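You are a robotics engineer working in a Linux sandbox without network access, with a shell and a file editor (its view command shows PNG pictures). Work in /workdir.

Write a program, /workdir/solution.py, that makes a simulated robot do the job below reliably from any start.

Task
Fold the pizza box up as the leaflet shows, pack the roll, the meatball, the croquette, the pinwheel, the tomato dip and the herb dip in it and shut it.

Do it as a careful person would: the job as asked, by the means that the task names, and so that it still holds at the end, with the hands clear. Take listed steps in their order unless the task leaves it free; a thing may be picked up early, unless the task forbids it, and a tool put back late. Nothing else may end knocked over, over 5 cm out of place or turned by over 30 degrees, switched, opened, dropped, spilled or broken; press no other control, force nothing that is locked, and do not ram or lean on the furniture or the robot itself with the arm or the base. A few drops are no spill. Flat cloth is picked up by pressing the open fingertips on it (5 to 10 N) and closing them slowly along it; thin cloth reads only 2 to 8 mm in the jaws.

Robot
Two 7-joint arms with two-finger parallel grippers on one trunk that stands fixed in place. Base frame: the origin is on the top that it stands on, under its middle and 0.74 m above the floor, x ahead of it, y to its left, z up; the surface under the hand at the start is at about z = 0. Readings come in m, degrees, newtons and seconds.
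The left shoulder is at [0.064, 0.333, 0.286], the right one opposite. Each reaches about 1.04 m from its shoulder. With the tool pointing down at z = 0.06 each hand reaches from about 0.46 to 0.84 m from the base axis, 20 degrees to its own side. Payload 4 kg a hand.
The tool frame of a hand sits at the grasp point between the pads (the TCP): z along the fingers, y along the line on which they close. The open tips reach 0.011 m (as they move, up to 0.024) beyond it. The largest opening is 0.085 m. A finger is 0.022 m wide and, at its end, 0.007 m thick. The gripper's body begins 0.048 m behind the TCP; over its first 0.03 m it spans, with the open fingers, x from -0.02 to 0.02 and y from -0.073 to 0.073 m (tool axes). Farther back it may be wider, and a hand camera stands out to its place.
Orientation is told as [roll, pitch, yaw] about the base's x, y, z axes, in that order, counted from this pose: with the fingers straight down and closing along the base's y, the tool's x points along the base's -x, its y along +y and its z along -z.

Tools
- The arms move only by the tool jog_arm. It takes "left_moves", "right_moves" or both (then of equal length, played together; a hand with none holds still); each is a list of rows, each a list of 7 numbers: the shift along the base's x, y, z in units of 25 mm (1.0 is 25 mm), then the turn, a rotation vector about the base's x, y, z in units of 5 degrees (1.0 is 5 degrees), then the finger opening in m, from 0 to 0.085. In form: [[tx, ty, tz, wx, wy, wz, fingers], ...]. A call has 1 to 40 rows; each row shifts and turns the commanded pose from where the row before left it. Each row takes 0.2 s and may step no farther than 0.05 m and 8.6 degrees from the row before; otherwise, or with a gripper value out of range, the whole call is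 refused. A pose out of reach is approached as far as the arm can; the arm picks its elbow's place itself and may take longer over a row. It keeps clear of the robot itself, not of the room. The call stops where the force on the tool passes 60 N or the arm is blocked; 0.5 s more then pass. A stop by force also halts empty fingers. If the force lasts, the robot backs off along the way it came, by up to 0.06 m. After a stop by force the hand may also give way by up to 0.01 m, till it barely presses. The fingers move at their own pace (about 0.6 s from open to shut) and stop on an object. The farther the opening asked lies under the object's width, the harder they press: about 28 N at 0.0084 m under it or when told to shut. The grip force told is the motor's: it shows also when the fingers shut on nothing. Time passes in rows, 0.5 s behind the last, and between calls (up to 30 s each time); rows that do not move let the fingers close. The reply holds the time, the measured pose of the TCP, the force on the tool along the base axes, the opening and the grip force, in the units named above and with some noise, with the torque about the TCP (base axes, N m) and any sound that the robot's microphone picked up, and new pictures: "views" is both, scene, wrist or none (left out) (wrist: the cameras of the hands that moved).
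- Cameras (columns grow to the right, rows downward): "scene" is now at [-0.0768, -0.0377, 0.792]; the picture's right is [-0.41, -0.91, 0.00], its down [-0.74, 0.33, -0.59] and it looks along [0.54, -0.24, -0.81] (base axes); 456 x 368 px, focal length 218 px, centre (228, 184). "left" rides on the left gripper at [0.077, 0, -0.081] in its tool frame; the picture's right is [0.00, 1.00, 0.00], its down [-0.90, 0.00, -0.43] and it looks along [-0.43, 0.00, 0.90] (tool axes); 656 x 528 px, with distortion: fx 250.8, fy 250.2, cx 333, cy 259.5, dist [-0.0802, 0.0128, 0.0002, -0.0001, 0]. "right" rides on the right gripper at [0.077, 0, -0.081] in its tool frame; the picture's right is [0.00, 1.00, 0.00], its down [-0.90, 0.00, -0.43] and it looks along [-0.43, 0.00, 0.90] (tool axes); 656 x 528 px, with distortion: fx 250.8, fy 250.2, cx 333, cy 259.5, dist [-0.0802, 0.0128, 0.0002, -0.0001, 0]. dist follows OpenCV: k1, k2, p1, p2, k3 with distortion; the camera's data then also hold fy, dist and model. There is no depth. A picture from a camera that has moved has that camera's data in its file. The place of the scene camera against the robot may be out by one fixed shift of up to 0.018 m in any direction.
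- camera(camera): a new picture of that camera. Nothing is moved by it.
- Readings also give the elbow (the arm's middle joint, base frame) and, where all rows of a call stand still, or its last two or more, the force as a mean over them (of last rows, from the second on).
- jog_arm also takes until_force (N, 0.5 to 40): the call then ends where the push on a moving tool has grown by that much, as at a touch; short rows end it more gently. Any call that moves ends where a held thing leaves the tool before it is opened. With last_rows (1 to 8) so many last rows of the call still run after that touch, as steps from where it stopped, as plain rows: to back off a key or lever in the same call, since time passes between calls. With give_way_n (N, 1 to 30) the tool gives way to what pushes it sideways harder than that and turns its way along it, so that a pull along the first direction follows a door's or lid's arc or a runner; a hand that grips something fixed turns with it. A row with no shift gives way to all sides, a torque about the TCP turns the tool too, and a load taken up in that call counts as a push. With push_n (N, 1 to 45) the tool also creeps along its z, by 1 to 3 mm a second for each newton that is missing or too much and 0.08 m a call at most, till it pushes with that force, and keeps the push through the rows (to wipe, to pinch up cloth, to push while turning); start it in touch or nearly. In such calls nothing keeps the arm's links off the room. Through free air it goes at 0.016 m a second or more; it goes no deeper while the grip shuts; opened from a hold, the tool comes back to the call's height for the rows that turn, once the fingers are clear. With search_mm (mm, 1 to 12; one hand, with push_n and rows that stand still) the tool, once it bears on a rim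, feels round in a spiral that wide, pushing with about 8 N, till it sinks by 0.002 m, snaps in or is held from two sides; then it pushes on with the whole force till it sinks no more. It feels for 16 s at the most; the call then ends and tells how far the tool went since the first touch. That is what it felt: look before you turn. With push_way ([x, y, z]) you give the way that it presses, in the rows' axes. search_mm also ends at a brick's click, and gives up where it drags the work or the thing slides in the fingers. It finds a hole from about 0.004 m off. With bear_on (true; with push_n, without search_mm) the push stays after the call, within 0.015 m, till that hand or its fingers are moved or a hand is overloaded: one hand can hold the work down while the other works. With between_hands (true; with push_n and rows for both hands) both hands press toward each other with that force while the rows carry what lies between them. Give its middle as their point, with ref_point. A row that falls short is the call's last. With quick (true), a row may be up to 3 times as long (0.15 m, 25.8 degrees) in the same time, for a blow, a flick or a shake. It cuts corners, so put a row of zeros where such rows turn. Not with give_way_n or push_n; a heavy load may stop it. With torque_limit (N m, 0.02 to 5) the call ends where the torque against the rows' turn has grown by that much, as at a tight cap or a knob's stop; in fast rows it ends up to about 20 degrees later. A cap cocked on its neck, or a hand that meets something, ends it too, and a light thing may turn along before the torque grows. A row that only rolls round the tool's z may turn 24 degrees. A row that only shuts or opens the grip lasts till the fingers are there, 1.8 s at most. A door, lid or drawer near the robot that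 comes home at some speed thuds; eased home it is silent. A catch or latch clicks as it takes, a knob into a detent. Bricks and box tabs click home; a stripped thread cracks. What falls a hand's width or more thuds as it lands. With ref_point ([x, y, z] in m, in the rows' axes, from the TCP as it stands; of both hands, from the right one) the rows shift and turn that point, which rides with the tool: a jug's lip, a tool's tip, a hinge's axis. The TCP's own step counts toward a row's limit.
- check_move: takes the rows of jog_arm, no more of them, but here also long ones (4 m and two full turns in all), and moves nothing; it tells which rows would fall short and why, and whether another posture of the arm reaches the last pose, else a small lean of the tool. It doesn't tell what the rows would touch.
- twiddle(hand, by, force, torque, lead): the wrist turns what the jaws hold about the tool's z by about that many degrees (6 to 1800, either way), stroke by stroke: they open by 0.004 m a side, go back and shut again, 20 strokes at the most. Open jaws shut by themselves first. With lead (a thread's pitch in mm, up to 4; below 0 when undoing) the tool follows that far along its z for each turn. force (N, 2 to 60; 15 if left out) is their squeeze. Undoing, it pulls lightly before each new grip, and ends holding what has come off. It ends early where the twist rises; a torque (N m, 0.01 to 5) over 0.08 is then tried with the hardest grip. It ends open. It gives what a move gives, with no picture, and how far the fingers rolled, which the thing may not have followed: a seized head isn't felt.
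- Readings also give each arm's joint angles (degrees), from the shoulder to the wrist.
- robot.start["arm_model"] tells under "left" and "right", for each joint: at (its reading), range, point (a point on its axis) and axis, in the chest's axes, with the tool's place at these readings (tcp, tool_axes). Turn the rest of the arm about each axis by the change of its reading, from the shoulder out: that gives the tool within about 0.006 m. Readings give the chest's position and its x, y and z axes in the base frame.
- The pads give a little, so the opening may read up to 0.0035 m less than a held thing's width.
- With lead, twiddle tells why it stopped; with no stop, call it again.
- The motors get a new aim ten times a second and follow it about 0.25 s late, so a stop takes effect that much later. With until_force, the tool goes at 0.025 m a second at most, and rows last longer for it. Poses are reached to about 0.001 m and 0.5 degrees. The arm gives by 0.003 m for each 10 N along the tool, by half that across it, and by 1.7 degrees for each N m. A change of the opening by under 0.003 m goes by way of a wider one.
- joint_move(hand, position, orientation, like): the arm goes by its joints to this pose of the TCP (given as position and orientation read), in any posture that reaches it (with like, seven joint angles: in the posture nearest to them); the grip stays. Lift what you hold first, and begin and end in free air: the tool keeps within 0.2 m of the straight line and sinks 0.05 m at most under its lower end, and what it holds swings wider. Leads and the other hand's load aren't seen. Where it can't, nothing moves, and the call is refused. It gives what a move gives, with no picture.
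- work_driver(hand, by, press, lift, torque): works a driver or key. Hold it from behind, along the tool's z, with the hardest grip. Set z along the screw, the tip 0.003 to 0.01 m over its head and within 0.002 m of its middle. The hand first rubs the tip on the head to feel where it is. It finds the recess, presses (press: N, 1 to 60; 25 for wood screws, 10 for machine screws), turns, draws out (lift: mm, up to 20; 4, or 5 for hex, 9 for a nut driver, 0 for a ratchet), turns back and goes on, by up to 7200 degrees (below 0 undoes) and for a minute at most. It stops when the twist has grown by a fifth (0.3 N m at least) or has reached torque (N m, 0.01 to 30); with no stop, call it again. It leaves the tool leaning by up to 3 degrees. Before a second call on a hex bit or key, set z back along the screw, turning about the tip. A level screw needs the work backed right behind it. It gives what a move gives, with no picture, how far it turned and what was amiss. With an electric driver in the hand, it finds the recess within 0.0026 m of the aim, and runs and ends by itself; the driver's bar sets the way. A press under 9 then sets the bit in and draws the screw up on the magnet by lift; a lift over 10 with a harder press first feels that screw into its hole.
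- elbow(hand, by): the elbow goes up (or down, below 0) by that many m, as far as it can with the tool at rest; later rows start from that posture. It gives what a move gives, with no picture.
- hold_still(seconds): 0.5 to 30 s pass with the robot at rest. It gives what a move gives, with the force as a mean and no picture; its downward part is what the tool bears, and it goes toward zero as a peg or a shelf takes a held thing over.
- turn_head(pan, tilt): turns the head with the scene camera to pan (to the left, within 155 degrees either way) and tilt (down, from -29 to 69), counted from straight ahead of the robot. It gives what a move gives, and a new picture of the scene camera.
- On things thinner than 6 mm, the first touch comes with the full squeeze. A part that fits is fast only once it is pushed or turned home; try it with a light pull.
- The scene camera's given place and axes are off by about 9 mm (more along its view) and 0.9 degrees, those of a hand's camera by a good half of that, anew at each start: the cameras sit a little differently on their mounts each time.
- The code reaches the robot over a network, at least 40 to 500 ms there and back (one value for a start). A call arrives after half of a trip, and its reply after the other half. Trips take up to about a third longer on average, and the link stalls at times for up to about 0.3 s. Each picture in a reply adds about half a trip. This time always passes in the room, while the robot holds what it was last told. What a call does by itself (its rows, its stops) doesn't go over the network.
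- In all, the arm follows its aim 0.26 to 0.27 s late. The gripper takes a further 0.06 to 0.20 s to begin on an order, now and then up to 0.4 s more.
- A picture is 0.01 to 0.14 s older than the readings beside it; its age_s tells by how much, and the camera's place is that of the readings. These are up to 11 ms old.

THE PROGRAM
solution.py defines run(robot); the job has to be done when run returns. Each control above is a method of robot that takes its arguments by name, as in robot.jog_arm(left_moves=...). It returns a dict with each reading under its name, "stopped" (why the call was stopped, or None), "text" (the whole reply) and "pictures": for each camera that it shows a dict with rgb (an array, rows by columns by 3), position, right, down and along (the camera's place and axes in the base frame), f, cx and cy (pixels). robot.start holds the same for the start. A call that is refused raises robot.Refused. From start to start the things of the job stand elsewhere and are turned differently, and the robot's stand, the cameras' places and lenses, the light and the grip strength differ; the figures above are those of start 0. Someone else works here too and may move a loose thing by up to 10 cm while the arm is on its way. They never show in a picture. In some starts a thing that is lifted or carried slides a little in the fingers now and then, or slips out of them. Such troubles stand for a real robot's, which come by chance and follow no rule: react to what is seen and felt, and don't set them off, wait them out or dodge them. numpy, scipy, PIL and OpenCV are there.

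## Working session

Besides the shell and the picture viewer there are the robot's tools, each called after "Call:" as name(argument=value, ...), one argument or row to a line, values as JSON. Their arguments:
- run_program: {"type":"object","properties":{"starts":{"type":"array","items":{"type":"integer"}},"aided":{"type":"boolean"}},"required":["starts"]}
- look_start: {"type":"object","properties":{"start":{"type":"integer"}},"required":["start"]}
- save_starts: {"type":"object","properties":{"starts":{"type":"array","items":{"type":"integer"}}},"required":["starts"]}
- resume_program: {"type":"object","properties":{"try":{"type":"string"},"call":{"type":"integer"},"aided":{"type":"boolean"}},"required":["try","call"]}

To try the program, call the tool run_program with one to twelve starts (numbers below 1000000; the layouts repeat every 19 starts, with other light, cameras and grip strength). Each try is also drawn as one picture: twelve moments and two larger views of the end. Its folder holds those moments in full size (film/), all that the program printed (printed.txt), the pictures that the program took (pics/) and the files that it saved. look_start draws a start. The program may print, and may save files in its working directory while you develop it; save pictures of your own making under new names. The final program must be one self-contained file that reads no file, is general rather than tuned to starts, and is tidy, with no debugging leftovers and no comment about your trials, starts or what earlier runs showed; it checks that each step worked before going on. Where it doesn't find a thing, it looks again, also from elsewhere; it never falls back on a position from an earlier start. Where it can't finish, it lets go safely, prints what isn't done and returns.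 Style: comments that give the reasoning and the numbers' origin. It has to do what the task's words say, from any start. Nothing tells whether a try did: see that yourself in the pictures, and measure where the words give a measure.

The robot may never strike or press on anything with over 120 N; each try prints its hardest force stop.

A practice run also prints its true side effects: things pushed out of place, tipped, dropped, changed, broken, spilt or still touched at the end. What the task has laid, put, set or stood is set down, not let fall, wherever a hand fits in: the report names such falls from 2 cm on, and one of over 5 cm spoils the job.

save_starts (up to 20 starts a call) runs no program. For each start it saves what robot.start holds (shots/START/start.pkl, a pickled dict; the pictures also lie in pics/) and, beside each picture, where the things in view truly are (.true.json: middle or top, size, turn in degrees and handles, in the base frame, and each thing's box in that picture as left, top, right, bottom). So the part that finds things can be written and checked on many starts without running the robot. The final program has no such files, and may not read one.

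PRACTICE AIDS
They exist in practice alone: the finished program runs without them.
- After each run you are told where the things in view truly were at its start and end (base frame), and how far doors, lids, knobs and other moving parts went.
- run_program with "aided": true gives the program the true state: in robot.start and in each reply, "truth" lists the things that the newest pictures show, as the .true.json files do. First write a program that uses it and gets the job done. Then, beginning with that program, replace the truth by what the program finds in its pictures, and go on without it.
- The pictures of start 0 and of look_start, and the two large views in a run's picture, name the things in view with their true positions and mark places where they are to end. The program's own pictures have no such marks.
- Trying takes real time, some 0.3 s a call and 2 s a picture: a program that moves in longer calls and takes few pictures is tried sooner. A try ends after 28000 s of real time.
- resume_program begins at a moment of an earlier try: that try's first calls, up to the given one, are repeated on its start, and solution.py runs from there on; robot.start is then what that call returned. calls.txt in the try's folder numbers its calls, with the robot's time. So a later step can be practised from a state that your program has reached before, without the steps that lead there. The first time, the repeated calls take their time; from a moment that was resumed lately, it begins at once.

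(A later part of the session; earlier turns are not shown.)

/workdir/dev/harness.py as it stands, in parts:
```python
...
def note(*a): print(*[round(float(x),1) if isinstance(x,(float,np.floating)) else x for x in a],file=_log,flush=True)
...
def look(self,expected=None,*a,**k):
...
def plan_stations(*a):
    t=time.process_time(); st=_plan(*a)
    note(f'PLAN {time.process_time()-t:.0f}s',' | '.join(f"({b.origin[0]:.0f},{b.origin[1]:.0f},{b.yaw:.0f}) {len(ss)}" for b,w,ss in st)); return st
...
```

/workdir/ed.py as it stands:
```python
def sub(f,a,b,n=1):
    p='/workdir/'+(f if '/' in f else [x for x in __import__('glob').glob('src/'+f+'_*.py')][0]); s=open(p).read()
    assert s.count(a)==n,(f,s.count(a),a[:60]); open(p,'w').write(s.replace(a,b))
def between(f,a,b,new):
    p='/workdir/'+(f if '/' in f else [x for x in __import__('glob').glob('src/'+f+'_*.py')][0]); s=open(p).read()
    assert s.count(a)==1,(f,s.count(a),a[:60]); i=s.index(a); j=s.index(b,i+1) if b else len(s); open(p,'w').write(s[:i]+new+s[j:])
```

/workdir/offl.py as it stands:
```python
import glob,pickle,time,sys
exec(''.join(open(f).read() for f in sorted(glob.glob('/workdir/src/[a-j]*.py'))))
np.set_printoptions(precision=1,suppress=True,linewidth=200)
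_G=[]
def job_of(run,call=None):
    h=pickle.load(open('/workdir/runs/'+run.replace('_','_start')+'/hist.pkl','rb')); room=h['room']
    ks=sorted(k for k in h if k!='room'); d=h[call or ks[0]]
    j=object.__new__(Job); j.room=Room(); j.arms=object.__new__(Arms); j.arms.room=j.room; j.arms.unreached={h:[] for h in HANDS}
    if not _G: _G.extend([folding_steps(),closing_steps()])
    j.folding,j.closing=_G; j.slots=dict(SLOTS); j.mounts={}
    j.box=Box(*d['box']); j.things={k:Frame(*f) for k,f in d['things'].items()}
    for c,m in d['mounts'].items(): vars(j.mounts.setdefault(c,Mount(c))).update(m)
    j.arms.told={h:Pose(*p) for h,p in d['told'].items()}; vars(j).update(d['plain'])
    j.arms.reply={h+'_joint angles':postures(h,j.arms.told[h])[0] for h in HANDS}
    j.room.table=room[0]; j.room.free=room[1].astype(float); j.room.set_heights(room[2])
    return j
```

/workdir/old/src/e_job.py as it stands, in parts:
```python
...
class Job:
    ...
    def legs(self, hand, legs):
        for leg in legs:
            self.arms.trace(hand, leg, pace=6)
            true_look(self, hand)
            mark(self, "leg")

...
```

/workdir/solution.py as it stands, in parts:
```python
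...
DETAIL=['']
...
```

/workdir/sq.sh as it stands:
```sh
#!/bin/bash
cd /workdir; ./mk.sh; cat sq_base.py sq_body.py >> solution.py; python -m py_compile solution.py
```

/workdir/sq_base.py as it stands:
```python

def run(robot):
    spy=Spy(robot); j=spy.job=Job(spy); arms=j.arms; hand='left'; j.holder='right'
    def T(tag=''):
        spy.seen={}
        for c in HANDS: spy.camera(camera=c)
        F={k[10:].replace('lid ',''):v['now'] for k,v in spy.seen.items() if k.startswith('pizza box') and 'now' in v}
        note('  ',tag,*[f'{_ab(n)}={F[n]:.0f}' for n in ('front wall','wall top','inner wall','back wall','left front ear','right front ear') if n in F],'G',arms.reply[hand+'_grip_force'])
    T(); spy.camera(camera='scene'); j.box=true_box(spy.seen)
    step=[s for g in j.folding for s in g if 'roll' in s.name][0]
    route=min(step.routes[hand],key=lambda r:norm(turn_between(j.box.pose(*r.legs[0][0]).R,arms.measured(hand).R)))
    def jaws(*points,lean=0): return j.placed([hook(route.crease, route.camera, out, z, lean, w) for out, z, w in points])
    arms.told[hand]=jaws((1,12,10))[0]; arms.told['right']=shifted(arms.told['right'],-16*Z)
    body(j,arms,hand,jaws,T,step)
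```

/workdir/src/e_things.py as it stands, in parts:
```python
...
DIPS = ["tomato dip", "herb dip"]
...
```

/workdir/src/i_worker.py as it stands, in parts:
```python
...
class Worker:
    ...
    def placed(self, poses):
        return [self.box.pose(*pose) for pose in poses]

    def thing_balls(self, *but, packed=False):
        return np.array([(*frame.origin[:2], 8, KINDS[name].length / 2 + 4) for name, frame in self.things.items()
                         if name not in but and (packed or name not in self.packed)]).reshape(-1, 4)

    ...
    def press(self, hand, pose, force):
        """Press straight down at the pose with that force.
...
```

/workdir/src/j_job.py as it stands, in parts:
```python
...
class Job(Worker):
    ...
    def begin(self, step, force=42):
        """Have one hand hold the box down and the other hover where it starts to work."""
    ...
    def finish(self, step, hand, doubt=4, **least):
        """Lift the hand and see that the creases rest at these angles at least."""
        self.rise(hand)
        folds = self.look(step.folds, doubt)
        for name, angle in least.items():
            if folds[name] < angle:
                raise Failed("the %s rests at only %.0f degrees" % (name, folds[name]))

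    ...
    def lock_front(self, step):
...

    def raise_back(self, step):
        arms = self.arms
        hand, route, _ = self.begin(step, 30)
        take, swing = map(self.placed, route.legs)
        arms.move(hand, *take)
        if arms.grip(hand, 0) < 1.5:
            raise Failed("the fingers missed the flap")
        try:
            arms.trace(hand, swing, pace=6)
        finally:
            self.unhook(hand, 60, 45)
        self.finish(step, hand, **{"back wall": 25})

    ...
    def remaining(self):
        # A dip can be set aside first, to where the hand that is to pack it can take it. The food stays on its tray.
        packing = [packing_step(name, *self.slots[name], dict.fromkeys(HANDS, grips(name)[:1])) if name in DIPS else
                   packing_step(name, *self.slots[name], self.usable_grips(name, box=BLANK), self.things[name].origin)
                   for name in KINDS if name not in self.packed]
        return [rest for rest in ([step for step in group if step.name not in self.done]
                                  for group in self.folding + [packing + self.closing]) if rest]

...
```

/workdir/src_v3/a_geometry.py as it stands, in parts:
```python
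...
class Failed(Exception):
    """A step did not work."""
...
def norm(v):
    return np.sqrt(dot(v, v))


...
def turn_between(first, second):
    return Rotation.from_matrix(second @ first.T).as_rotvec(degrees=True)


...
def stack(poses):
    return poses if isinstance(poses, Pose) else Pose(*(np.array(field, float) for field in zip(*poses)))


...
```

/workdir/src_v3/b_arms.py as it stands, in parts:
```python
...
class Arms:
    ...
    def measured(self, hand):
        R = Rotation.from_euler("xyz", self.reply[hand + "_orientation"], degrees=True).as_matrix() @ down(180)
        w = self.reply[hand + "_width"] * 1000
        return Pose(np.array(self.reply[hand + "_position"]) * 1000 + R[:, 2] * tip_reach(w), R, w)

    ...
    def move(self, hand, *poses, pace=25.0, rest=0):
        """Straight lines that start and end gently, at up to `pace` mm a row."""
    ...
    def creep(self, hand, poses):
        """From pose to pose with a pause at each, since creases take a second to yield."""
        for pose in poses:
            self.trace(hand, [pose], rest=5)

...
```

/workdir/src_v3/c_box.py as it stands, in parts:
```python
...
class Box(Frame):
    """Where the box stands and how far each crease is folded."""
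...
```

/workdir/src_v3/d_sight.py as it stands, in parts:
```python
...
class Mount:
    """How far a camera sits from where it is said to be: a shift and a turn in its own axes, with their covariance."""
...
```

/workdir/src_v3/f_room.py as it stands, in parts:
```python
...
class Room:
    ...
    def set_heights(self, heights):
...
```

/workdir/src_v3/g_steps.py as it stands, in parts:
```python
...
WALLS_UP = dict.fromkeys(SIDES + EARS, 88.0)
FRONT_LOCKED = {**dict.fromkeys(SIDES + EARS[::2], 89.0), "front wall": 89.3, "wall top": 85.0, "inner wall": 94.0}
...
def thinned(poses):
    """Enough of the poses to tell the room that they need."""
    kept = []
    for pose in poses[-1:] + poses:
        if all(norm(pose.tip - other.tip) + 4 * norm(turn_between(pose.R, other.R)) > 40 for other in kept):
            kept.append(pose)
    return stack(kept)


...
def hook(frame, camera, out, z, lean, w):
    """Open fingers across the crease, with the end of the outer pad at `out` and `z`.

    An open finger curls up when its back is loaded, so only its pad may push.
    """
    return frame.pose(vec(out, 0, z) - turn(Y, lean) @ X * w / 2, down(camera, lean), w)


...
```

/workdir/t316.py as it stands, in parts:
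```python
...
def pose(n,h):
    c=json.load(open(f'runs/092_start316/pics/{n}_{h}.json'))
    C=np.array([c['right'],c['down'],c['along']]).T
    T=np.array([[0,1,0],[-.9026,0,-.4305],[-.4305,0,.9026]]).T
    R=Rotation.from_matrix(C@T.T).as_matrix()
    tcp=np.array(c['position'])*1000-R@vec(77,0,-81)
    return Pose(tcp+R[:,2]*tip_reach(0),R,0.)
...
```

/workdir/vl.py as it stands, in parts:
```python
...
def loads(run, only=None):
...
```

```bash
cd /workdir && python - <<'E'
import glob,re
for f in sorted(glob.glob('runs/0[6-9]*/log.txt')):
    L=open(f).read().split('\n')
    idx=[i for i,l in enumerate(L) if l.startswith('L#') and i and 'lock_front' in L[i-1]]
    for i in idx[:1]:
        out=[]
        for l in L[i+1:i+60]:
            if 'lock_front' not in l: continue
            m=re.search(r'\[([^\]]*)\] w([\d.]+)',l)
            ms=[m for m in re.finditer(r'[lr]\[([^\]]*)\] w([\d.]+)',l) if float(m.group(2))>1]
            if not ms: break
            m=ms[0]
            out.append(('!' if 'left the' in l else '')+f"{float(m.group(1).split()[2]):.0f}/{float(m.group(2)):.0f}")
            if float(m.group(2))<11: break
        print(f[5:-8].replace('start',''),' '.join(out[3:]))
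E
```

```text
060_10 48/37 38/34 31/30 23/25 !19/26 15/26 15/20 15/19 15/19 15/19 15/18 17/9
060_13 49/37 39/32 31/30 !25/24 23/25 12/25 12/21 13/18 14/9
060_16 50/36 39/31 33/31 26/25 14/24 14/21 14/18 15/9
060_3 49/37 38/33 31/30 !26/22 22/24 14/24 13/20 14/18 15/9
060_6 48/37 38/33 !35/30 28/30 !22/24 22/24 13/24 12/21 13/20 13/18 14/9
060_9 48/36 38/33 32/30 !27/25 23/25 14/25 13/21 13/20 14/13 14/9
062_12 48/36 39/36 32/31 !25/25 21/25 11/24 11/22 12/19 13/9
062_19 48/36 38/33 32/30 26/25 16/26 15/21 15/20 15/20 15/20 16/20 16/19 18/19 20/19 22/19 17/18 17/18 17/18 17/17 18/28
062_20 49/36 40/32 !34/31 30/30 22/24 12/25 11/21 12/19 13/10
062_30 49/36 39/33 32/30 26/25 18/25 16/20 17/19 17/19 17/19 17/19 17/19 17/19 19/18 21/17 19/17 19/17 19/17 19/16 17/28
062_33 48/37 38/33 31/30 24/24 !19/26 !15/26 14/25 13/21 14/21 14/20 14/19 15/18 17/16 20/13 23/11 24/10
062_34 48/36 40/34 32/31 26/23 !20/26 16/26 15/21 16/20 16/19 16/19 16/19 16/18 17/17 18/9
062_37 48/36 39/33 32/30 24/23 !18/28 15/24 14/21 15/19 15/18 16/11 16/9
062_8 48/36 39/33 30/31 !24/24 23/24 13/24 13/21 13/18 15/9
065_38 48/36 39/32 32/30 !28/22 25/24 17/25 15/25 12/25 11/21 13/10
065_41 48/36 38/27 32/32 !26/25 23/25 14/25 12/25 12/21 12/21 12/21 12/20 14/15 14/13 15/9
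065_44 48/36 38/33 30/30 !24/25 22/25 14/25 12/25 9/25 9/22 10/15 11/9
065_48 48/36 39/31 32/30 26/23 !18/25 16/25 14/25 11/25 10/18 12/9
065_49 48/36 39/33 31/30 !25/24 21/24 13/24 11/24 10/22 10/20 12/9
065_51 48/37 39/33 32/30 !28/24 23/24 16/25 14/25 12/25 12/22 12/21 12/20 13/14 13/9
065_56 48/36 38/33 31/30 !26/25 23/24 15/24 14/24 11/24 10/22 12/14 12/9
067_40 48/36 39/33 32/31 !26/27 !23/25 22/25 16/25 13/25 10/25 10/22 11/15 12/9
067_42 48/37 39/33 31/31 !26/24 22/26 !18/25 17/24 14/24 11/24 11/22 11/20 12/14 12/9
067_43 48/37 38/34 !33/33 30/31 !24/24 23/24 15/25 13/25 10/25 10/22 11/13 11/9
067_45 49/37 40/31 32/30 !26/25 23/25 17/25 14/25 11/24 11/22 12/14 12/9
067_46 48/36 39/33 32/31 23/25 16/25 13/25 11/25 11/21 12/16 13/9
067_47 48/37 38/33 31/30 !27/25 23/25 15/25 14/26 11/26 11/22 11/20 12/17 12/14 12/9
067_54 48/37 38/34 33/30 27/24 !23/27 !22/28 17/26 16/26 12/26 8/26 8/23 8/22 9/20 9/18 10/11 10/10
067_55 48/36 39/34 !32/30 30/30 21/24 13/24 11/24 10/21 12/10
070_58 48/36 39/36 32/31 26/25 19/26 16/26 13/26 10/26 11/22 12/13 12/9
070_65 48/37 38/32 31/29 !27/25 22/25 14/25 12/25 12/22 12/20 12/19 12/16 12/13 13/10
070_67 48/36 39/33 32/30 24/24 !18/26 16/26 15/26 12/26 12/22 12/18 14/9
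070_68 48/36 39/34 32/31 27/24 20/24 18/24 15/24 11/24 11/22 12/14 13/9
070_69 48/36 38/32 30/30 !26/25 22/25 !18/25 17/25 16/25 13/25 8/25 9/21 10/14 10/10
070_71 48/36 38/32 32/31 !29/22 25/24 18/24 16/25 13/24 9/24 9/21 10/12 10/9
070_72 48/37 38/34 32/30 26/24 !18/23 15/25 13/25 10/25 10/22 10/21 11/15 11/15 12/9
070_75 49/36 38/34 30/30 21/25 15/24 12/24 10/24 10/20 12/13 12/9
078_103 49/36 39/33 30/30 23/25 15/25 14/25 11/25 10/22 11/21 11/20 13/11
078_108 48/36 39/33 31/31 !23/25 21/24 14/24 12/24 12/22 12/21 12/18 13/13 14/9
078_112 48/36 38/32 31/30 23/25 16/25 13/25 10/25 10/22 11/14 13/9
078_201 48/37 38/31 32/30 !24/24 21/24 14/24 12/24 10/24 10/20 10/13 11/9
078_213 48/37 38/32 30/31 !26/24 25/24 18/24 16/25 13/25 10/25 10/21 11/14 11/9
078_223 48/36 39/33 32/31 26/24 !21/25 18/25 16/25 14/24 10/24 10/22 11/14 11/10
078_254 48/36 39/33 31/31 24/24 !23/27 !20/28 17/23 14/23 !10/26 10/24 10/21 12/10
078_275 49/37 38/32 31/31 !27/28 !25/29 24/25 15/25 13/26 10/26 10/22 11/19 12/9
088_305 48/36 39/36 32/30 !26/25 22/24 15/24 12/24 10/25 10/21 12/10
088_308 48/36 38/33 !31/30 30/30 23/24 17/25 14/25 11/25 11/20 13/12 13/9
088_309 48/37 39/33 31/29 23/25 !21/26 15/26 14/26 11/26 11/22 11/20 11/17 11/9
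088_310 48/36 38/31 31/31 25/25 15/25 15/25 !12/25 12/25 12/21 12/18 13/9
088_312 48/37 38/33 31/31 !25/28 20/25 13/25 12/25 12/21 12/19 13/9
088_313 48/36 39/32 32/30 !27/23 21/25 !17/26 16/26 14/26 11/26 11/22 11/20 12/9
088_314 47/36 39/33 !36/31 29/30 !21/27 21/25 !18/39 15/25 13/25 !10/25 10/26 10/22 10/20 11/9
088_315 49/37 40/33 32/31 !29/27 !23/25 24/25 17/25 16/25 12/25 11/21 13/15 13/9
093_297 48/36 38/34 32/30 24/24 17/25 15/25 12/25 9/25 10/21 11/14 12/10
093_316 48/37 39/34 33/44 !26/26 !23/25 21/25 13/25 11/25 11/22 11/21 11/20 13/16 15/15 16/14 18/9
```

```bash
cd /workdir && cat > e1.py <<'E'
from ed import *
between('j','''        arms.move(hand, self.box.pose(*route.legs[1][0]), rest=2)
        self.look({"front wall": 47''','''        arms.creep(hand, jaws((2, 10, 17), (1, 12, 10)))''','''        clicks = arms.clicks
        for _ in range(3):
            arms.move(hand, self.box.pose(*route.legs[1][0]), rest=2)
            self.look({"front wall": 47, "wall top": 56, "inner wall": max(self.box.folds["inner wall"], 30)})
            arms.creep(hand, self.placed(route.legs[1][1:]))
            for z in range(10, -3, -3):
                arms.creep(hand, jaws((2, z, 24)))
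                if arms.measured(hand).tip[2] < 12:
                    break
            if arms.measured(hand).w < 30:
                break
            # The inner wall has sprung up past the fingertip, and stands between the jaws on its edge.
            arms.move(hand, *jaws((11, 14, 46), (11, 62, 46)))
        else:
            raise Failed("the inner wall slips from under the finger")
''')
E
cat ed.py; python e1.py; sed -n '/def lock_front/,/self.fixed = FRONT/p' src/j_job.py
cat > sq_body.py <<'E'
def body(j,arms,hand,jaws,T,step):
    d=pickle.load(open('/workdir/runs/093_start316/hist.pkl','rb')) if 0 else None
    for c,m in MOUNTS.items(): vars(j.mounts.setdefault(c,Mount(c))).update(m)
    j.room.table=ROOM[0]; j.room.free=ROOM[1].astype(float); j.room.heights=ROOM[2]; j.room.set_heights(ROOM[2])
    j.box=Box(j.box.origin[:2],j.box.yaw,{**WALLS_UP,'inner wall':30,'front wall':50,'wall top':100}); j.hover=100
    route=min(step.routes[hand],key=lambda r:norm(turn_between(j.box.pose(*r.legs[0][0]).R,arms.measured(hand).R)))
    arms.move(hand, *jaws((11, 14, 46), (11, 62, 46))); T()
    j.begin=lambda s:(hand,route,None)
    DETAIL.append('creep')
    try: j.lock_front(step)
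    except Failed as e: note('FAILED',e)
    T()
E
python - <<'E'
import pickle,zlib
h=pickle.load(open('/workdir/runs/093_start316/hist.pkl','rb')); k=max(k for k in h if k!='room')
open('/workdir/sq_base.py','a').write('MOUNTS,ROOM=pickle.loads(zlib.decompress(%r))\n'%zlib.compress(pickle.dumps((h[k]['mounts'],h['room']))))
E
./sq.sh
cat > sl <<'E'
sed 's/  */ /g; s/\[ /[/g; s/ \]/]/g; s/lock_front//; s/stopped in row \([0-9]*\).*left the tool.*/LEFT\1/; s/ r\[.*//' runs/$1/log.txt | awk '{if($0~/^ /)printf "%s",$0; else printf "\n%s",$0}' | cut -c1-150
E
chmod +x sl
```

```text
def sub(f,a,b,n=1):
    p='/workdir/'+(f if '/' in f else [x for x in __import__('glob').glob('src/'+f+'_*.py')][0]); s=open(p).read()
    assert s.count(a)==n,(f,s.count(a),a[:60]); open(p,'w').write(s.replace(a,b))
def between(f,a,b,new):
    p='/workdir/'+(f if '/' in f else [x for x in __import__('glob').glob('src/'+f+'_*.py')][0]); s=open(p).read()
    assert s.count(a)==1,(f,s.count(a),a[:60]); i=s.index(a); j=s.index(b,i+1) if b else len(s); open(p,'w').write(s[:i]+new+s[j:])
    def lock_front(self, step):
        arms = self.arms
        hand, route, _ = self.begin(step)

        def jaws(*points):
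            return self.placed([hook(route.crease, route.camera, out, z, 0, w) for out, z, w in points])

        if self.box.folds["wall top"] + self.box.folds["inner wall"] < 120:
            roll = self.placed(route.legs[0])
            arms.move(hand, roll[0])
            arms.creep(hand, roll[1:])
        clicks = arms.clicks
        for _ in range(3):
            arms.move(hand, self.box.pose(*route.legs[1][0]), rest=2)
            self.look({"front wall": 47, "wall top": 56, "inner wall": max(self.box.folds["inner wall"], 30)})
            arms.creep(hand, self.placed(route.legs[1][1:]))
            for z in range(10, -3, -3):
                arms.creep(hand, jaws((2, z, 24)))
                if arms.measured(hand).tip[2] < 12:
                    break
            if arms.measured(hand).w < 30:
                break
            # The inner wall has sprung up past the fingertip, and stands between the jaws on its edge.
            arms.move(hand, *jaws((11, 14, 46), (11, 62, 46)))
        else:
            raise Failed("the inner wall slips from under the finger")
        arms.creep(hand, jaws((2, 10, 17), (1, 12, 10)))
        # Both walls with an ear between them measure 9.5. While the tabs stick on the floor, the jaws rise a little.
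        for z in np.arange(14, 30, 2):
            arms.creep(hand, jaws((-3, z, 0)))
            if arms.measured(hand).w < 11:
                break
        squeezed, z = arms.measured(hand).w < 11, arms.measured(hand).tip[2] - 7
        # They open while they push down, so that the tabs stay over their slots. A press from above clicks them home.
        arms.creep(hand, jaws((-3, z + 4, 0), (-3, z, 0), (-.5, z, 5), (1, z, 8.2), (11, z, 28)))
        arms.move(hand, *jaws((11, 62, 28), (-4, 62, 0)), rest=3)
        if not squeezed:
            raise Failed("the inner wall did not come up against the front wall")
        self.press(hand, jaws((-4, 43, 0))[0], 18)
        self.finish(step, hand, **({} if arms.clicks >= clicks + 2 else {"front wall": 83}))
        self.fixed = FRONT_LOCKED
```

Call:
resume_program(
  try="092_start316",
  call=404,
  aided=true,
)

```text
start 316: the program ran to its end; ended at 870 s after 75 calls; force stops 0; side effects: pizza box is still touched; picture: runs/095_start316/film.png
truly, at the start (base frame, m): pizza box middle [0.216, 0.422, 0.002], turned -86.0 degrees; roll middle [0.143, 0.63, 0.019], turned -59.0 degrees; pizza box inside top [0.218, 0.422, 0.003], turned -86.0 degrees; meatball middle [0.201, 0.673, 0.019], turned -59.0 degrees; croquette middle [0.095, 0.695, 0.017], turned -59.0 degrees; pinwheel middle [0.153, 0.737, 0.014], turned -59.0 degrees; tomato dip middle [0.065, 0.16, 0.015], turned 136.0 degrees; herb dip middle [0.161, 0.19, 0.015], turned 155.0 degrees; baking tray middle [0.148, 0.684, 0.006], turned 36.0 degrees; pin wheel middle [0.28, -0.01, 0.006], turned 145.0 degrees; pin wheel middle [0.28, -0.1, 0.006], turned 134.0 degrees; pin wheel middle [0.19, -0.01, 0.006], turned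 123.0 degrees; pizza box left front ear middle [0.11, 0.531, 0.002], turned to 0.0 degrees (shut 90.0, open 0.0); pin wheel middle [0.19, -0.1, 0.006], turned 112.0 degrees; pizza box left side middle [0.208, 0.538, 0.002], turned to 0.0 degrees (shut 90.0, open 0.0); dough docker leaflet middle [0.499, -0.26, 0.133], turned -90.0 degrees
truly, at the end (base frame, m): pizza box middle [0.404, 0.314, 0.002], turned -170.0 degrees; roll middle [0.143, 0.63, 0.019], turned -59.0 degrees; pizza box inside top [0.404, 0.312, 0.003], turned -170.0 degrees; meatball middle [0.201, 0.673, 0.019], turned -59.0 degrees; croquette middle [0.095, 0.695, 0.017], turned -59.0 degrees; pinwheel middle [0.153, 0.737, 0.014], turned -59.0 degrees; tomato dip middle [0.065, 0.16, 0.015], turned 136.0 degrees; herb dip middle [0.329, -0.169, 0.015], turned 50.0 degrees; pizza box right back ear middle [0.344, 0.23, 0.021], turned to 91.3 degrees (shut 90.0, open 0.0); pizza box right side middle [0.309, 0.297, 0.022], turned to 91.1 degrees (shut 90.0, open 0.0); pizza box wall top middle [0.391, 0.386, 0.042], turned to 84.0 degrees (shut 90.0, open 0.0); pizza box back wall middle [0.42, 0.218, 0.002], turned to 0.2 degrees (shut 90.0, open 0.0); pizza box inner wall middle [0.392, 0.382, 0.023], turned to 95.0 degrees (shut 90.0, open 0.0); pizza box front wall middle [0.39, 0.389, 0.022], turned to 89.3 degrees (shut 90.0, open 0.0); pizza box left back ear middle [0.488, 0.255, 0.021], turned to 91.0 degrees (shut 90.0, open 0.0); pizza box left side middle [0.498, 0.33, 0.022], turned to 91.2 degrees (shut 90.0, open 0.0)
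truly, parts that move: pizza box left front ear turns from 90 (shut) to 0 (open) degrees: 0 at the start, 0 to 90 on the way, 89.5 at the end; pizza box left side turns from 90 (shut) to 0 (open) degrees: 0 at the start, 0 to 91.6 on the way, 91.2 at the end; pizza box inner wall turns from 90 (shut) to 0 (open) degrees: 84.3 at the start, 48.3 to 109 on the way, 95 at the end; pizza box front wall turns from 90 (shut) to 0 (open) degrees: 79.7 at the start, 52.4 to 90.7 on the way, 89.3 at the end; pizza box wall top turns from 90 (shut) to 0 (open) degrees: 48.8 at the start, 47.4 to 85.6 on the way, 84 at the end; pizza box right back ear turns from 90 (shut) to 0 (open) degrees: 91.4 at the start, 91.3 to 91.4 on the way, 91.3 at the end; pizza box right side turns from 90 (shut) to 0 (open) degrees: 91.8 at the start, 91.1 to 91.8 on the way, 91.1 at the end; pizza box right front ear turns from 90 (shut) to 0 (open) degrees: 89.2 at the start, 89.2 to 91.3 on the way, 89.4 at the end
```

```bash
cd /workdir; ./sl 095_start316; cat t34.py | head -40
```

```text
 FW=80 WT=48 IW=86 BW=1 LFE=89 RFE=89 G 18.4
.#4 797s body l[-0.5 -62.1 65.2] w46.3 F[0.2 -0. 0.1] H31  FW=52 WT=50 IW=48 BW=0 LFE=89 RFE=89 G 0.2
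.#7 801s  l[0.3 -94.4 110.1] w71.0 F[0.1 -0.3 0.2] H32 
L#10 (400,309,-169.6) met98/98/98/87 err[1.3 -0.5] 0.2 FW=54(52) WT=60(50) IW=38(48) LS=92(92) LFE=88(89) LBE=89(91) RS=92(91) RFE=89(89) RBE=87(91)
.#11 807s  l[-0.6 -94.1 45.2] w71.0 F[-0.4 0.7 0.1] H32  IW=48 WT=50 FW=52 RBE=91 RS=91 RFE=89 LFE=89 LBE=91
.#14 811s  l[-1.1 -69.2 48.] w71.0 F[-0.4 -1. -0.2] H33  FW=55
-#17 814s  l[-1.3 -46.7 58.] w71.3 F[0.3 -2.1 -1.7] H31  FW=91 LS=92
-#20 817s  l[-2. -61.2 49.4] w36.4 F[-1.9 -1.7 0.4] H32  RFE=91
-#23 820s  l[-0.7 -60.7 39.8] w34.0 F[0.8 -3.7 1.1] H32  
-#26 824s  l[-0.4 -62.7 32.2] w29.7 F[1. -4.3 3.1] H32  WT=63 IW=52
!#29 826s  l[-0.8 -65.3 25.5] w25.6 F[0.4 -0.3 -0.2] H3 LEFT4
-#30 828s  l[-1.6 -68.2 21.7] w25.6 F[-2.2 0.8 1.6] WT=80 IW=66 FW=86 RFE=89
-#33 831s  l[0.1 -69. 12.9] w24.5 F[1.1 1.1 2.2] H25  WT=85 IW=70
-#36 833s  l[-0.3 -68.8 11.8] w24.5 F[-1.8 0.8 1.] H25  
-#39 836s  l[-0.2 -71.2 10.6] w19.9 F[-0.5 2. -0.6] H24  IW=77 FW=88
-#42 838s  l[-0.6 -73.9 11.2] w16.6 F[0.8 0.8 -3.9] H22  WT=77 IW=91
-#45 840s  l[-0.6 -75.1 12.] w15.5 F[0.7 2.3 -7.1] H21  WT=75 IW=95
-#48 843s  l[-1.3 -76.4 14.7] w10.8 F[-0.9 -3.8 -7.4] H23  WT=70 IW=108 FW=90
-#51 845s  l[-1.8 -77.1 11.4] w9.6 F[-0.1 -5.4 -3.2] H22  
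-#54 848s  l[-1.9 -77. 11.3] w9.6 F[3. -3.3 8.1] H21  WT=72
-#57 851s  l[-1.9 -77. 11.2] w9.6 F[0.2 -2.6 6.2] H21  
-#60 854s  l[-2. -76.7 10.4] w10.2 F[-0.6 -3.4 4.6] H21  WT=80 IW=100
!#63 857s  l[-0.9 -75.6 8.3] w27.5 F[0.6 0.2 -0.2] H21 heard: click, click 
.#66 860s  l[-0.6 -74.5 61.9] w0.2 F[-0.2 1. -0.2] H21 
.#67 863s press l[0.2 -74.5 43.2] w0.2 F[1.8 -0.3 9.4] H21 
.#68 864s press l[0.2 -74.5 43.1] w0.2 F[3.9 2.9 15.2] H21 
.#69 866s press l[0.2 -74.1 42.7] w0.2 F[0.5 -0.5 17.4] H22 
.#70 868s rise l[2.9 -72.6 100.9] w0.2 F[0.4 0. 1.1] H21 
L#73 (402,314,-170.0) met98/97/98/55 err[1.6 -1.9] 0.2 FW=92(89) WT=67(84) IW=109(95) LS=91(91) LFE=87 RS=88(91) RFE=87 FW=89 WT=84 IW=95 BW=0 G 15.9
from offl import *
def Hh(w,m): return f'{w.tip[:,2].mean():.0f}/{w.tip[:,2].max():.0f}'+('' if m>4 else f'(m{m:.0f})')
for run in sys.argv[1:]:
    j=job_of(run); t=time.time(); out=[]
    st=plan_stations(j.arms,j.remaining(),j.box,j.thing_balls(*DIPS)); t=time.time()
    cur={}
    def pick(n,h,g): cur.update(n=n,h=h,s=j.grasp(n,h,g)[0])
    def carry(goal): out.append(f"{cur['n'][:3]}{cur['h'][0]}"+(f"({goal.tip[0]:.0f},{goal.tip[1]:.0f})" if len(j.done)==0 else ' ')+Hh(*j.low_way(cur['h'],cur['n'],cur['s'],goal,j.box)))
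    def sd(goal): j.things[cur['n']]=Frame(goal.tip[:2])
    j.pick_up,j.carry,j.set_down=pick,carry,sd
    j.clear_way(st); out.append(f'{time.time()-t:.0f}s |'); j.done=[1]
    j.box=st[-1][0].folded({**WALLS_UP,**FRONT_LOCKED,"back wall": 41, "lid": 9, "flap": 97,**dict.fromkeys(WINGS,47)})
    for n in KINDS:
        try: h,r,_=j.take_up(j.packing(n))
        except Failed: out.append(n+' FAILS'); continue
        pick(n,h,r.grip); g=j.box.pose(*r.legs[0][0]); carry(g); sd(g); j.packed.append(n)
    print('L%d'%(int(run[4:])%19),len(st),*out,flush=True)
```

```bash
cd /workdir && cat > e1.py <<'E'
from ed import *
between('j','''    def lock_front(self, step):''','''    def raise_back(self, step):''','''    def jaws(self, route, *points):
        """Upright poses across the front wall, from points (out, z, opening)."""
        return self.placed([hook(route.crease, route.camera, out, z, 0, w) for out, z, w in points])

    def squeeze_front(self, hand, route):
        """Take the front wall and the inner wall between the jaws and bring their feet together."""
        arms = self.arms
        for _ in range(3):
            arms.move(hand, self.box.pose(*route.legs[1][0]), rest=2)
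            self.look({"front wall": 47, "wall top": 56, "inner wall": 30})
            arms.creep(hand, self.placed(route.legs[1][1:]))
            for z in range(10, -3, -3):
                arms.creep(hand, self.jaws(route, (2, z, 24)))
                if arms.measured(hand).tip[2] < 12:
                    break
            arms.creep(hand, self.jaws(route, (2, 10, 17), (1, 12, 10)))
            # While the tabs stick on the floor, the jaws rise a little. Both walls with an ear between them measure
            # 9.5. Over 30, the inner wall has sprung up past the fingertip and props the jaws open with its edge.
            for z in np.arange(14, 30, 2):
                arms.creep(hand, self.jaws(route, (-3, z, 0)))
                if not 11 <= arms.measured(hand).w < 30:
                    break
            if arms.measured(hand).w < 11:
                return
            arms.move(hand, *self.jaws(route, (11, 14, 46), (11, 62, 46)))
        raise Failed("the inner wall did not come up against the front wall")

    def lock_front(self, step):
        arms = self.arms
        hand, route, _ = self.begin(step)
        if self.box.folds["wall top"] + self.box.folds["inner wall"] < 120:
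            roll = self.placed(route.legs[0])
            arms.move(hand, roll[0])
            arms.creep(hand, roll[1:])
        clicks = arms.clicks
        self.squeeze_front(hand, route)
        # The jaws open while they push down, so that the tabs stay over their slots. A press from above clicks them home.
        z = arms.measured(hand).tip[2] - 7
        arms.creep(hand, self.jaws(route, (-3, z + 4, 0), (-3, z, 0), (-.5, z, 5), (1, z, 8.2), (11, z, 28)))
        arms.move(hand, *self.jaws(route, (11, 62, 28), (-4, 62, 0)), rest=3)
        self.press(hand, self.jaws(route, (-4, 43, 0))[0], 18)
        self.finish(step, hand, **({} if arms.clicks >= clicks + 2 else {"front wall": 83}))
        self.fixed = FRONT_LOCKED

'''.replace("so that the tabs stay over their slots. A press from above clicks them home.","so that the tabs stay over their slots.\n        # A press from above clicks them home."))
sub('g','''    """Enough of the poses to tell the room that they need."""
    kept = []
    for pose in poses[-1:] + poses:
        if all(norm(pose.tip - other.tip) + 4 * norm(turn_between(pose.R, other.R)) > 40 for other in kept):
            kept.append(pose)
''','''    """Enough of the poses to tell the room that they need, most closely toward the holding hand in the box's middle."""
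    kept, innermost = [], min(poses, key=lambda pose: norm(pose.tip[:2]))
    for pose, apart in [(pose, 40) for pose in poses[-1:] + poses] + [(innermost, 10)]:
        if all(norm(pose.tip - other.tip) + 4 * norm(turn_between(pose.R, other.R)) > apart for other in kept):
            kept.append(pose)
''')
E
python e1.py; ./fin.sh; cat offl.py; cat fin.sh; python - <<'E'
import glob,collections
d=collections.defaultdict(list)
for f in sorted(glob.glob('/workdir/runs/0[6-9]*/hist.pkl')):
    r=f.split('/')[-2].replace('start',''); d[int(r[4:])%19].append(r)
print({k:v[-3:] for k,v in sorted(d.items())})
E
```

```text
4e6c7a840a42927a4f4145bd41ceb49a  solution.py
2373 solution.py
import glob,pickle,time,sys
exec(''.join(open(f).read() for f in sorted(glob.glob('/workdir/src/[a-j]*.py'))))
np.set_printoptions(precision=1,suppress=True,linewidth=200)
_G=[]
def job_of(run,call=None):
    h=pickle.load(open('/workdir/runs/'+run.replace('_','_start')+'/hist.pkl','rb')); room=h['room']
    ks=sorted(k for k in h if k!='room'); d=h[call or ks[0]]
    j=object.__new__(Job); j.room=Room(); j.arms=object.__new__(Arms); j.arms.room=j.room; j.arms.unreached={h:[] for h in HANDS}
    if not _G: _G.extend([folding_steps(),closing_steps()])
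    j.folding,j.closing=_G; j.slots=dict(SLOTS); j.mounts={}
    j.box=Box(*d['box']); j.things={k:Frame(*f) for k,f in d['things'].items()}
    for c,m in d['mounts'].items(): vars(j.mounts.setdefault(c,Mount(c))).update(m)
    j.arms.told={h:Pose(*p) for h,p in d['told'].items()}; vars(j).update(d['plain'])
    j.arms.reply={h+'_joint angles':postures(h,j.arms.told[h])[0] for h in HANDS}
    j.room.table=room[0]; j.room.free=room[1].astype(float); j.room.set_heights(room[2])
    return j
#!/bin/bash
cd /workdir; cat src/[a-k]*.py > solution.py; python3 -m py_compile solution.py; awk 'length>120{print FNR": "$0}' solution.py; md5sum solution.py; wc -l solution.py
{0: ['062_19', '065_38', '089_304'], 1: ['065_39', '070_58', '088_305'], 2: ['067_40', '089_306'], 3: ['060_3', '065_41'], 4: ['067_42', '078_213', '088_308'], 5: ['067_43', '088_309'], 6: ['065_44', '088_310', '090_310'], 7: ['067_45', '078_254'], 8: ['073_103', '078_103', '088_312'], 9: ['067_47', '078_275', '088_313'], 10: ['065_48', '070_67', '088_314'], 11: ['070_68', '078_201', '088_315'], 12: ['070_69', '093_297', '093_316'], 13: ['085_108', '086_108', '087_108'], 14: ['062_33', '070_71', '078_223'], 15: ['062_34', '070_72', '089_300'], 16: ['060_16', '067_54', '089_301'], 17: ['067_55', '078_112', '089_302'], 18: ['070_75', '071_75', '089_303']}
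```

```bash
cd /workdir && cat > t44.py <<'E'
import offl
from offl import *
if sys.argv[1]=='old':
    def thinned(poses):
        kept = []
        for pose in poses[-1:] + poses:
            if all(norm(pose.tip - other.tip) + 4 * norm(turn_between(pose.R, other.R)) > 40 for other in kept):
                kept.append(pose)
        return stack(kept)
    offl.thinned=thinned
for i,run in enumerate(sys.argv[2:]):
    j=job_of(run); t=time.time()
    if not i: print([(s.action,sum(len(k.tip) for ks in s.key_poses.values() for k in ks)) for g in j.remaining() for s in g])
    try:
        st=plan_stations(j.arms,j.remaining(),j.box,j.thing_balls(*DIPS))
        print('L%d'%(int(run[4:])%19),f'{time.time()-t:.0f}s',' '.join(f"({b.origin[0]:.0f},{b.origin[1]:.0f},{b.yaw:.0f}){len(ss)}" for b,w,ss in st),flush=True)
    except Failed as e: print(run,e,flush=True)
E
R="089_304 088_305 089_306 065_41 088_308 088_309 088_310 078_254 088_312 088_313 088_314 088_315 093_316 078_108 078_223 089_300 089_301 089_302 089_303"
export OMP_NUM_THREADS=1 OPENBLAS_NUM_THREADS=1
timeout 560 python t44.py old $R > o_old.txt 2>&1 & timeout 560 python t44.py new $R > o_new.txt 2>&1; wait; paste -d'\n' o_old.txt o_new.txt
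```

```text
[('fold_side', 10), ('fold_side', 10), ('fold_ear', 24), ('fold_ear', 24), ('fold_ear', 24), ('fold_ear', 24), ('straighten', 8), ('straighten', 8), ('raise_front', 40), ('lock_front', 20), ('loosen', 8), ('loosen', 8), ('loosen', 4), ('raise_back', 28), ('fold_flap', 14), ('fold_wings', 12), ('pack', 8), ('pack', 8), ('pack', 4), ('pack', 8), ('pack', 4), ('pack', 8), ('tuck_wings', 40), ('shut_lid', 10)]
[('fold_side', 10), ('fold_side', 10), ('fold_ear', 28), ('fold_ear', 28), ('fold_ear', 28), ('fold_ear', 28), ('straighten', 12), ('straighten', 12), ('raise_front', 40), ('lock_front', 22), ('loosen', 12), ('loosen', 12), ('loosen', 6), ('raise_back', 28), ('fold_flap', 16), ('fold_wings', 16), ('pack', 8), ('pack', 8), ('pack', 4), ('pack', 8), ('pack', 4), ('pack', 8), ('tuck_wings', 44), ('shut_lid', 10)]
L0 49s (233,-249,81)0 (313,-169,81)1 (353,-109,171)11 (293,-109,-153)3 (253,-89,-93)1 (353,-29,177)8
L0 51s (233,-249,81)0 (313,-169,81)1 (353,-109,171)11 (293,-109,-153)3 (253,-89,-93)1 (353,-29,177)8
L1 35s (262,-311,75)0 (342,-311,75)1 (362,-111,171)11 (282,-231,-21)4 (342,-31,-177)8
L1 34s (262,-311,75)0 (342,-311,75)1 (362,-111,171)11 (282,-231,-21)4 (342,-31,-177)8
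L2 34s (212,-285,90)0 (352,-105,90)1 (352,-105,174)11 (312,-125,-156)3 (352,-65,156)9
L2 34s (212,-285,90)0 (352,-105,90)1 (352,-105,174)11 (312,-125,-156)3 (352,-65,156)9
L3 40s (245,-352,76)0 (345,-352,76)1 (365,-152,160)10 (345,-352,40)2 (345,-152,172)2 (365,-92,136)9
L3 41s (245,-352,76)0 (345,-352,76)1 (365,-152,160)10 (345,-352,40)2 (345,-132,172)2 (365,-92,136)9
L4 25s (221,418,75)0 (441,178,75)5 (341,218,9)7 (441,198,33)12
L4 26s (221,418,75)0 (441,178,75)5 (341,218,9)7 (441,198,33)12
L5 29s (295,-373,79)0 (355,-333,79)1 (355,-93,157)11 (275,-233,-17)4 (335,-33,-179)8
L5 29s (295,-373,79)0 (355,-333,79)1 (355,-93,157)11 (275,-233,-17)4 (335,-33,-179)8
L6 31s (218,-276,76)0 (338,-356,76)1 (358,-116,172)11 (278,-136,-152)3 (358,-56,160)9
L6 31s (218,-276,76)0 (338,-356,76)1 (358,-116,172)11 (278,-136,-152)3 (358,-56,160)9
L7 33s (233,352,-94)0 (313,312,-94)1 (393,252,38)10 (413,112,-10)4 (453,172,50)9
L7 34s (233,352,-94)0 (313,312,-94)1 (393,252,38)10 (413,112,-10)4 (433,152,38)9
L8 27s (191,66,74)0 (251,66,74)5 (251,66,32)7 (251,206,-172)4 (251,26,8)8
L8 27s (191,66,74)0 (251,66,74)5 (251,66,32)7 (251,206,-172)4 (251,26,8)8
L9 31s (254,-317,62)0 (254,-217,62)1 (354,-117,170)11 (294,-177,-154)3 (354,-57,158)9
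L9 32s (254,-317,62)0 (254,-217,62)1 (354,-117,170)11 (294,-177,-154)3 (354,-57,158)9
L10 32s (218,-288,84)0 (298,-128,84)1 (298,-128,168)10 (278,-208,-18)5 (298,-48,168)8
L10 32s (218,-288,84)0 (298,-128,84)1 (298,-128,168)10 (278,-208,-18)5 (278,-48,168)8
L11 27s (197,-82,-107)0 (237,-102,-107)1 (437,-202,151)11 (277,-62,-149)3 (397,-142,145)9
L11 28s (197,-82,-107)0 (237,-102,-107)1 (437,-202,151)11 (277,-62,-149)3 (397,-142,145)9
L12 21s (218,422,-86)0 (338,382,-86)3 (398,302,-170)10 (458,242,40)11
L12 21s (218,422,-86)0 (338,382,-86)3 (398,302,-170)10 (458,242,40)11
L13 26s (334,-410,98)0 (334,-390,98)5 (354,-290,14)8 (294,-190,-154)2 (354,-110,134)9
L13 27s (334,-410,98)0 (354,-330,98)5 (354,-290,14)8 (294,-190,-154)2 (354,-110,134)9
L14 41s (278,352,-95)0 (318,312,-95)1 (378,272,37)9 (438,92,13)4 (358,252,175)2 (458,172,127)8
L14 40s (278,352,-95)0 (318,312,-95)1 (378,272,37)9 (438,92,13)4 (358,272,175)2 (458,172,127)8
L15 28s (228,-210,74)0 (248,-210,74)1 (348,-110,170)11 (268,-130,-148)3 (348,-50,164)9
L15 29s (228,-210,74)0 (248,-210,74)1 (348,-110,170)11 (268,-130,-148)3 (348,-50,164)9
```

```bash
cd /workdir && cp solution.py final_v4.py; grep -l "passed its limit" runs/0[6-9]*/log.txt | while read f; do echo $f; grep -m1 -B5 "passed its limit" $f | sed 's/  */ /g' | cut -c1-190; done | tail -30
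```

```text
-#756 1538s bear_on l[-0.1 23.1 41.5] w0.2 F[-6.9 10.9 53.6] 
!#757 1539s press l[-0.1 23.8 42.8] w0.2 F[-1.1 1.2 1.9] stopped in row 2 (left hand): the force on the tool passed its limit at 65 N (the readings are from after the stop); the commanded po
runs/065_start49/log.txt
.#732 1729s tuck_wings l[-50.1 -98.3 133.3] JM[ 40 49 1 60 -7 72 -92]
.#733 1734s tuck_wings l[155.8 -7. 188.5] JM[ 61 18 0 104 4 51 -28]
.#734 1736s tuck_wings l[157.9 7. 89.4] JM[ 63 28 1 111 6 34 -32]
L#737 (418,-140,145.1) met96/96 err[0.2 0.1] 0.2 BW=90(91) L=38(38)
.#738 1740s tuck_wings l[133.7 6.4 89.2] w0.0 F[-0.2 0.5 -0.5] 
!#739 1745s tuck_wings l[104.4 -9.3 64.1] w0.0 F[ 3.9 -0.4 0.3] r[-58.9 -6.9 94.5] w85.1 F[-3.1 -1.2 1. ] stopped in row 19 (right hand): the force on the tool passed its limit at 64 N (the 
runs/065_start51/log.txt
.#720 1314s tuck_wings l[ -12.9 -128.4 123.5] JM[ 39 40 1 80 -8 61 -78]
.#721 1318s tuck_wings l[192.3 -55.1 125.3] JM[ 51 12 -2 128 2 32 -8]
.#722 1320s tuck_wings l[157.8 6.7 88.4] JM[ 62 22 -1 124 6 27 -21]
L#725 (357,-110,133.3) met94/95 err[-0.4 -0.2] -0.2 BW=90(91) L=40(39) F=79(97)
.#726 1322s tuck_wings l[133.9 5.8 88.4] w0.3 F[0.7 0.7 0.5] 
!#727 1326s tuck_wings l[106.5 -12.9 59.2] w0.3 F[ 4.8 -1. -1.3] r[-58.2 -8.7 97.8] w84.9 F[-2.8 1. 4.8] stopped in row 18 (right hand): the force on the tool passed its limit at 69 N (the r
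runs/065_start56/log.txt
.#733 1620s tuck_wings l[ -49.1 -104.6 117.1] JM[ 39 50 0 60 -6 71 -74]
.#734 1625s tuck_wings l[203. -53.2 132. ] JM[ 40 13 -2 125 -3 34 14]
.#735 1627s tuck_wings l[157.6 6.6 89.1] JM[ 52 22 -1 122 1 28 0]
L#738 (400,-103,127.4) met96/96 err[ 0.1 -0.3] -0.0 BW=91(91) L=38(38) F=97(99)
.#739 1631s tuck_wings l[132. 6.7 88.6] w0.0 F[-0.3 -0.8 0.8] 
!#740 1635s tuck_wings l[106.8 -13.8 57. ] w0.0 F[ 3.7 -0.8 -1.2] r[-59.4 -11. 97.9] w85.6 F[-2.6 0.1 3.3] stopped in row 19 (right hand): the force on the tool passed its limit at 70 N (the
runs/088_start308/log.txt
.#670 1340s approach l[ 9.6 228.7 197.8] JM[-51 10 3 130 -38 60 46]
.#671 1342s approach l[ -0.1 220.2 164.5] JM[-51 14 2 135 -43 54 52]
L#674 (443,202,33.2) met93/94 err[ 0.5 -1.9] 0.2
.#675 1345s fold_flap l[ -0.2 217.8 115.3] w85.2 F[-0.4 0.4 -0.4] H29 
.#676 1354s fold_flap l[ -0.1 18.7 170. ] w85.2 F[-0.3 1.2 -0.2] H28 
!#677 1358s fold_flap l[ 1.1 34.6 147.5] w50.6 F[-1.2 1.1 5.2] H2 stopped in row 18 (right hand): the force on the tool passed its limit at 60 N (the readings are from after the stop); the c
```

```bash
cd /workdir && ./lg 088_308 640 682 all | cut -c1-170; grep -n "def lid_steps\|fold the flap" -B32 src/g_steps.py | sed -n '/tip_over\|flap/,$p' | tail -32 | cut -d- -f2-
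```

```text
.#640 1272s press r[-34.9 -27. 7.5] w0.0 F[-1.9 -1.1 30.7] 
.#641 1273s approach l[-0.1 196.4 74.4] w36.1 F[-0.4 -0. 0.1] H31 
.#642 1280s approach l[-0.2 291.6 74.9] JM[-66 30 0 133 -42 46 70]
L#645 (444,199,33.1) met94/94 err[0.1 -1.2] 0.1
.#646 1284s raise_back l[0.8 269.1 18.5] w36.1 F[-0.8 -1. 0.2] H29 
-#647 1286s raise_back l[1. 267.8 17.7] w2.8 F[1. -2.8 -0.1] H28 
-#648 1294s raise_back l[-0.3 150.6 188.3] w2.8 F[-0.1 -1.5 -7.2] H30 
-#649 1303s raise_back l[-0.2 198.8 142.9] w2.8 F[1.9 -0.9 0.2] H29 
-#650 1308s raise_back l[1.8 196.1 156.3] w2.8 F[-1.3 -4.3 -5.4] H28 
.#651 1310s raise_back l[1.9 195. 161.6] w59.9 F[-0. -0.8 0.5] H27 
.#652 1312s raise_back l[0.6 190.2 205.] w59.9 F[-0.3 -0.1 0.3] H28 
L#655 (443,202,33.1) met87/91/91/91 err[1.5 -1.2] 0.0 BW=30 L=1 F=44(46)
== raise the back wall at call 655
.#656 1316s rise r[-36. -25.9 8.3] w0.0 F[0.3 -0.4 1.5] 
.#657 1318s rise r[-34.3 -26.2 75.7] w0.0 F[-0.1 -0.2 0.] 
.#658 1321s approach r[-34.9 -27.1 75.4] JM[39 44 0 92 -46 37 -85]
L#661 (443,202,33.2) met90/92 err[1. -1.4] -0.0
.#662 1324s bear_on r[-35.9 -26.5 11.3] w0.0 F[0.1 -0.8 0.1] 
.#663 1326s press r[-35.1 -26.2 7.8] w0.0 F[-1.8 0.3 9.1] 
.#664 1328s press r[-34.9 -26.1 7.7] w0.0 F[-6. -3. 20.2] 
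.#665 1329s press r[-34.9 -26.1 7.6] w0.0 F[-2.4 0.2 22.7] 
.#666 1331s press r[-34.9 -26.1 7.6] w0.0 F[-3.4 -0.6 28.4] 
.#667 1332s press r[-34.9 -26.1 7.7] w0.0 F[-1.1 -1.3 28.8] 
.#668 1334s approach l[0.1 186.4 205.1] w85.2 F[0.7 -0.1 0.3] H30 
.#669 1335s approach l[-0.6 186.6 235.] JM[3 5 0 114 9 67 -40]
.#670 1340s approach l[9.6 228.7 197.8] JM[-51 10 3 130 -38 60 46]
.#671 1342s approach l[-0.1 220.2 164.5] JM[-51 14 2 135 -43 54 52]
L#674 (443,202,33.2) met93/94 err[0.5 -1.9] 0.2
.#675 1345s fold_flap l[-0.2 217.8 115.3] w85.2 F[-0.4 0.4 -0.4] H29 
.#676 1354s fold_flap l[-0.1 18.7 170.] w85.2 F[-0.3 1.2 -0.2] H28 
!#677 1358s fold_flap l[1.1 34.6 147.5] w50.6 F[-1.2 1.1 5.2] H2 stopped in row 18 (right hand): the force on the tool passed its limit at 60 N (the readings are from aft
FAILED #677 fold the flap : a move was stopped: stopped in row 18 (right hand): the force on the tool passed its limit at 60 N (the readings are from after the stop); the
.#678 1360s let_go l[0.6 37.2 151.7] w71.1 F[0.1 1.5 0.3] H2 
-#679 1361s rise r[-35. -29.9 8.2] w0.0 F[-2. -0.7 2.2] 
.#680 1363s rise r[-34.7 -28.8 75.4] w0.0 F[-0.9 0.2 0.3] 

168:def lid_steps():
    frame = BLANK.crease("back wall")
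    # The holding hand leans out over the front wall, away from where the lid swings.
    helps = [[[hold(u, -27, CARD, *way)] for u in (-35, 0, 35)
              for way in itertools.product((30, 37), (245, 270, 295), (0, 180))]]

    def grip(camera, slope, pull, bearing, w=0, back=0, out=19):
        """A grip on the flap, whose crease is 183 from the back wall's. The pull keeps the lid's crease straight."""
        return frame.pose(vec((183 + pull) * cosd(slope) + out * cosd(bearing) + back, 0,
                              1.5 + (183 + pull) * sind(slope) + out * sind(bearing)), down(camera, 90 - bearing), w)

    # The back wall is swung to 90, and on the way back the grip bends the flap to 100 against the lid.
    take = [(0, 0, 55, 36, 8, 45), (0, 0, 55, 36, 6), (0, 0, 55, 36, 0, 20)]
    swing = [(0, 0, 55), (3, 6, 55), (10, 8, 55), (20, 8, 60), (30, 8, 68), (40, 6, 76), (55, 4, 88), (72, 3, 100),
             (90, 3, 114), (75, 2, 120), (60, 2, 126), (45, 2, 130), (32, 2, 132), (45, 2, 115), (47, 2, 100)]
    routes = [Route(*([grip(camera, *point) for point in leg] for leg in (take, swing))) for camera in (90, 270)]
    back_wall = Step("raise the back wall", "raise_back", routes, helps, {"back wall": 39, "lid": 1, "flap": 51})

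    def jaw(camera, slope, short, w):
        """The outer pad behind the lid, `short` of its far end."""
        wall = min(slope, 90)
        return hook(frame, camera, 40 * cosd(wall) + (143 - short) * cosd(slope) + 1.5 * sind(slope),
                    1.5 + 40 * sind(wall) + (143 - short) * sind(slope) - 1.5 * cosd(slope), 35, w)

    # One pad tips the lid forward till the flap lies against the other, and the jaws then fold it flat.
    tip_over = [(30, 6, 85), (45, 8, 85), (60, 12, 85), (75, 20, 85), (92, 30, 85), (105, 38, 85), (120, 45, 85)]
    squeeze = [(120, 63.5, 85), (115, 61, 76), (105, 48.5, 56), (88, 38, 34), (70, 28, 18), (57, 26, 2)]
    routes = [Route([hook(frame, camera, 180, 140, 35, 85), hook(frame, camera, 178, 90, 35, 85)]
                    + [jaw(camera, *point) for point in tip_over], [jaw(camera, *point) for point in squeeze])
              for camera in (90, 270)]
198:    return [[back_wall], [Step("fold the flap", "fold_flap", routes, helps, {"back wall": 43, "lid": 10, "flap": 96})]]
```

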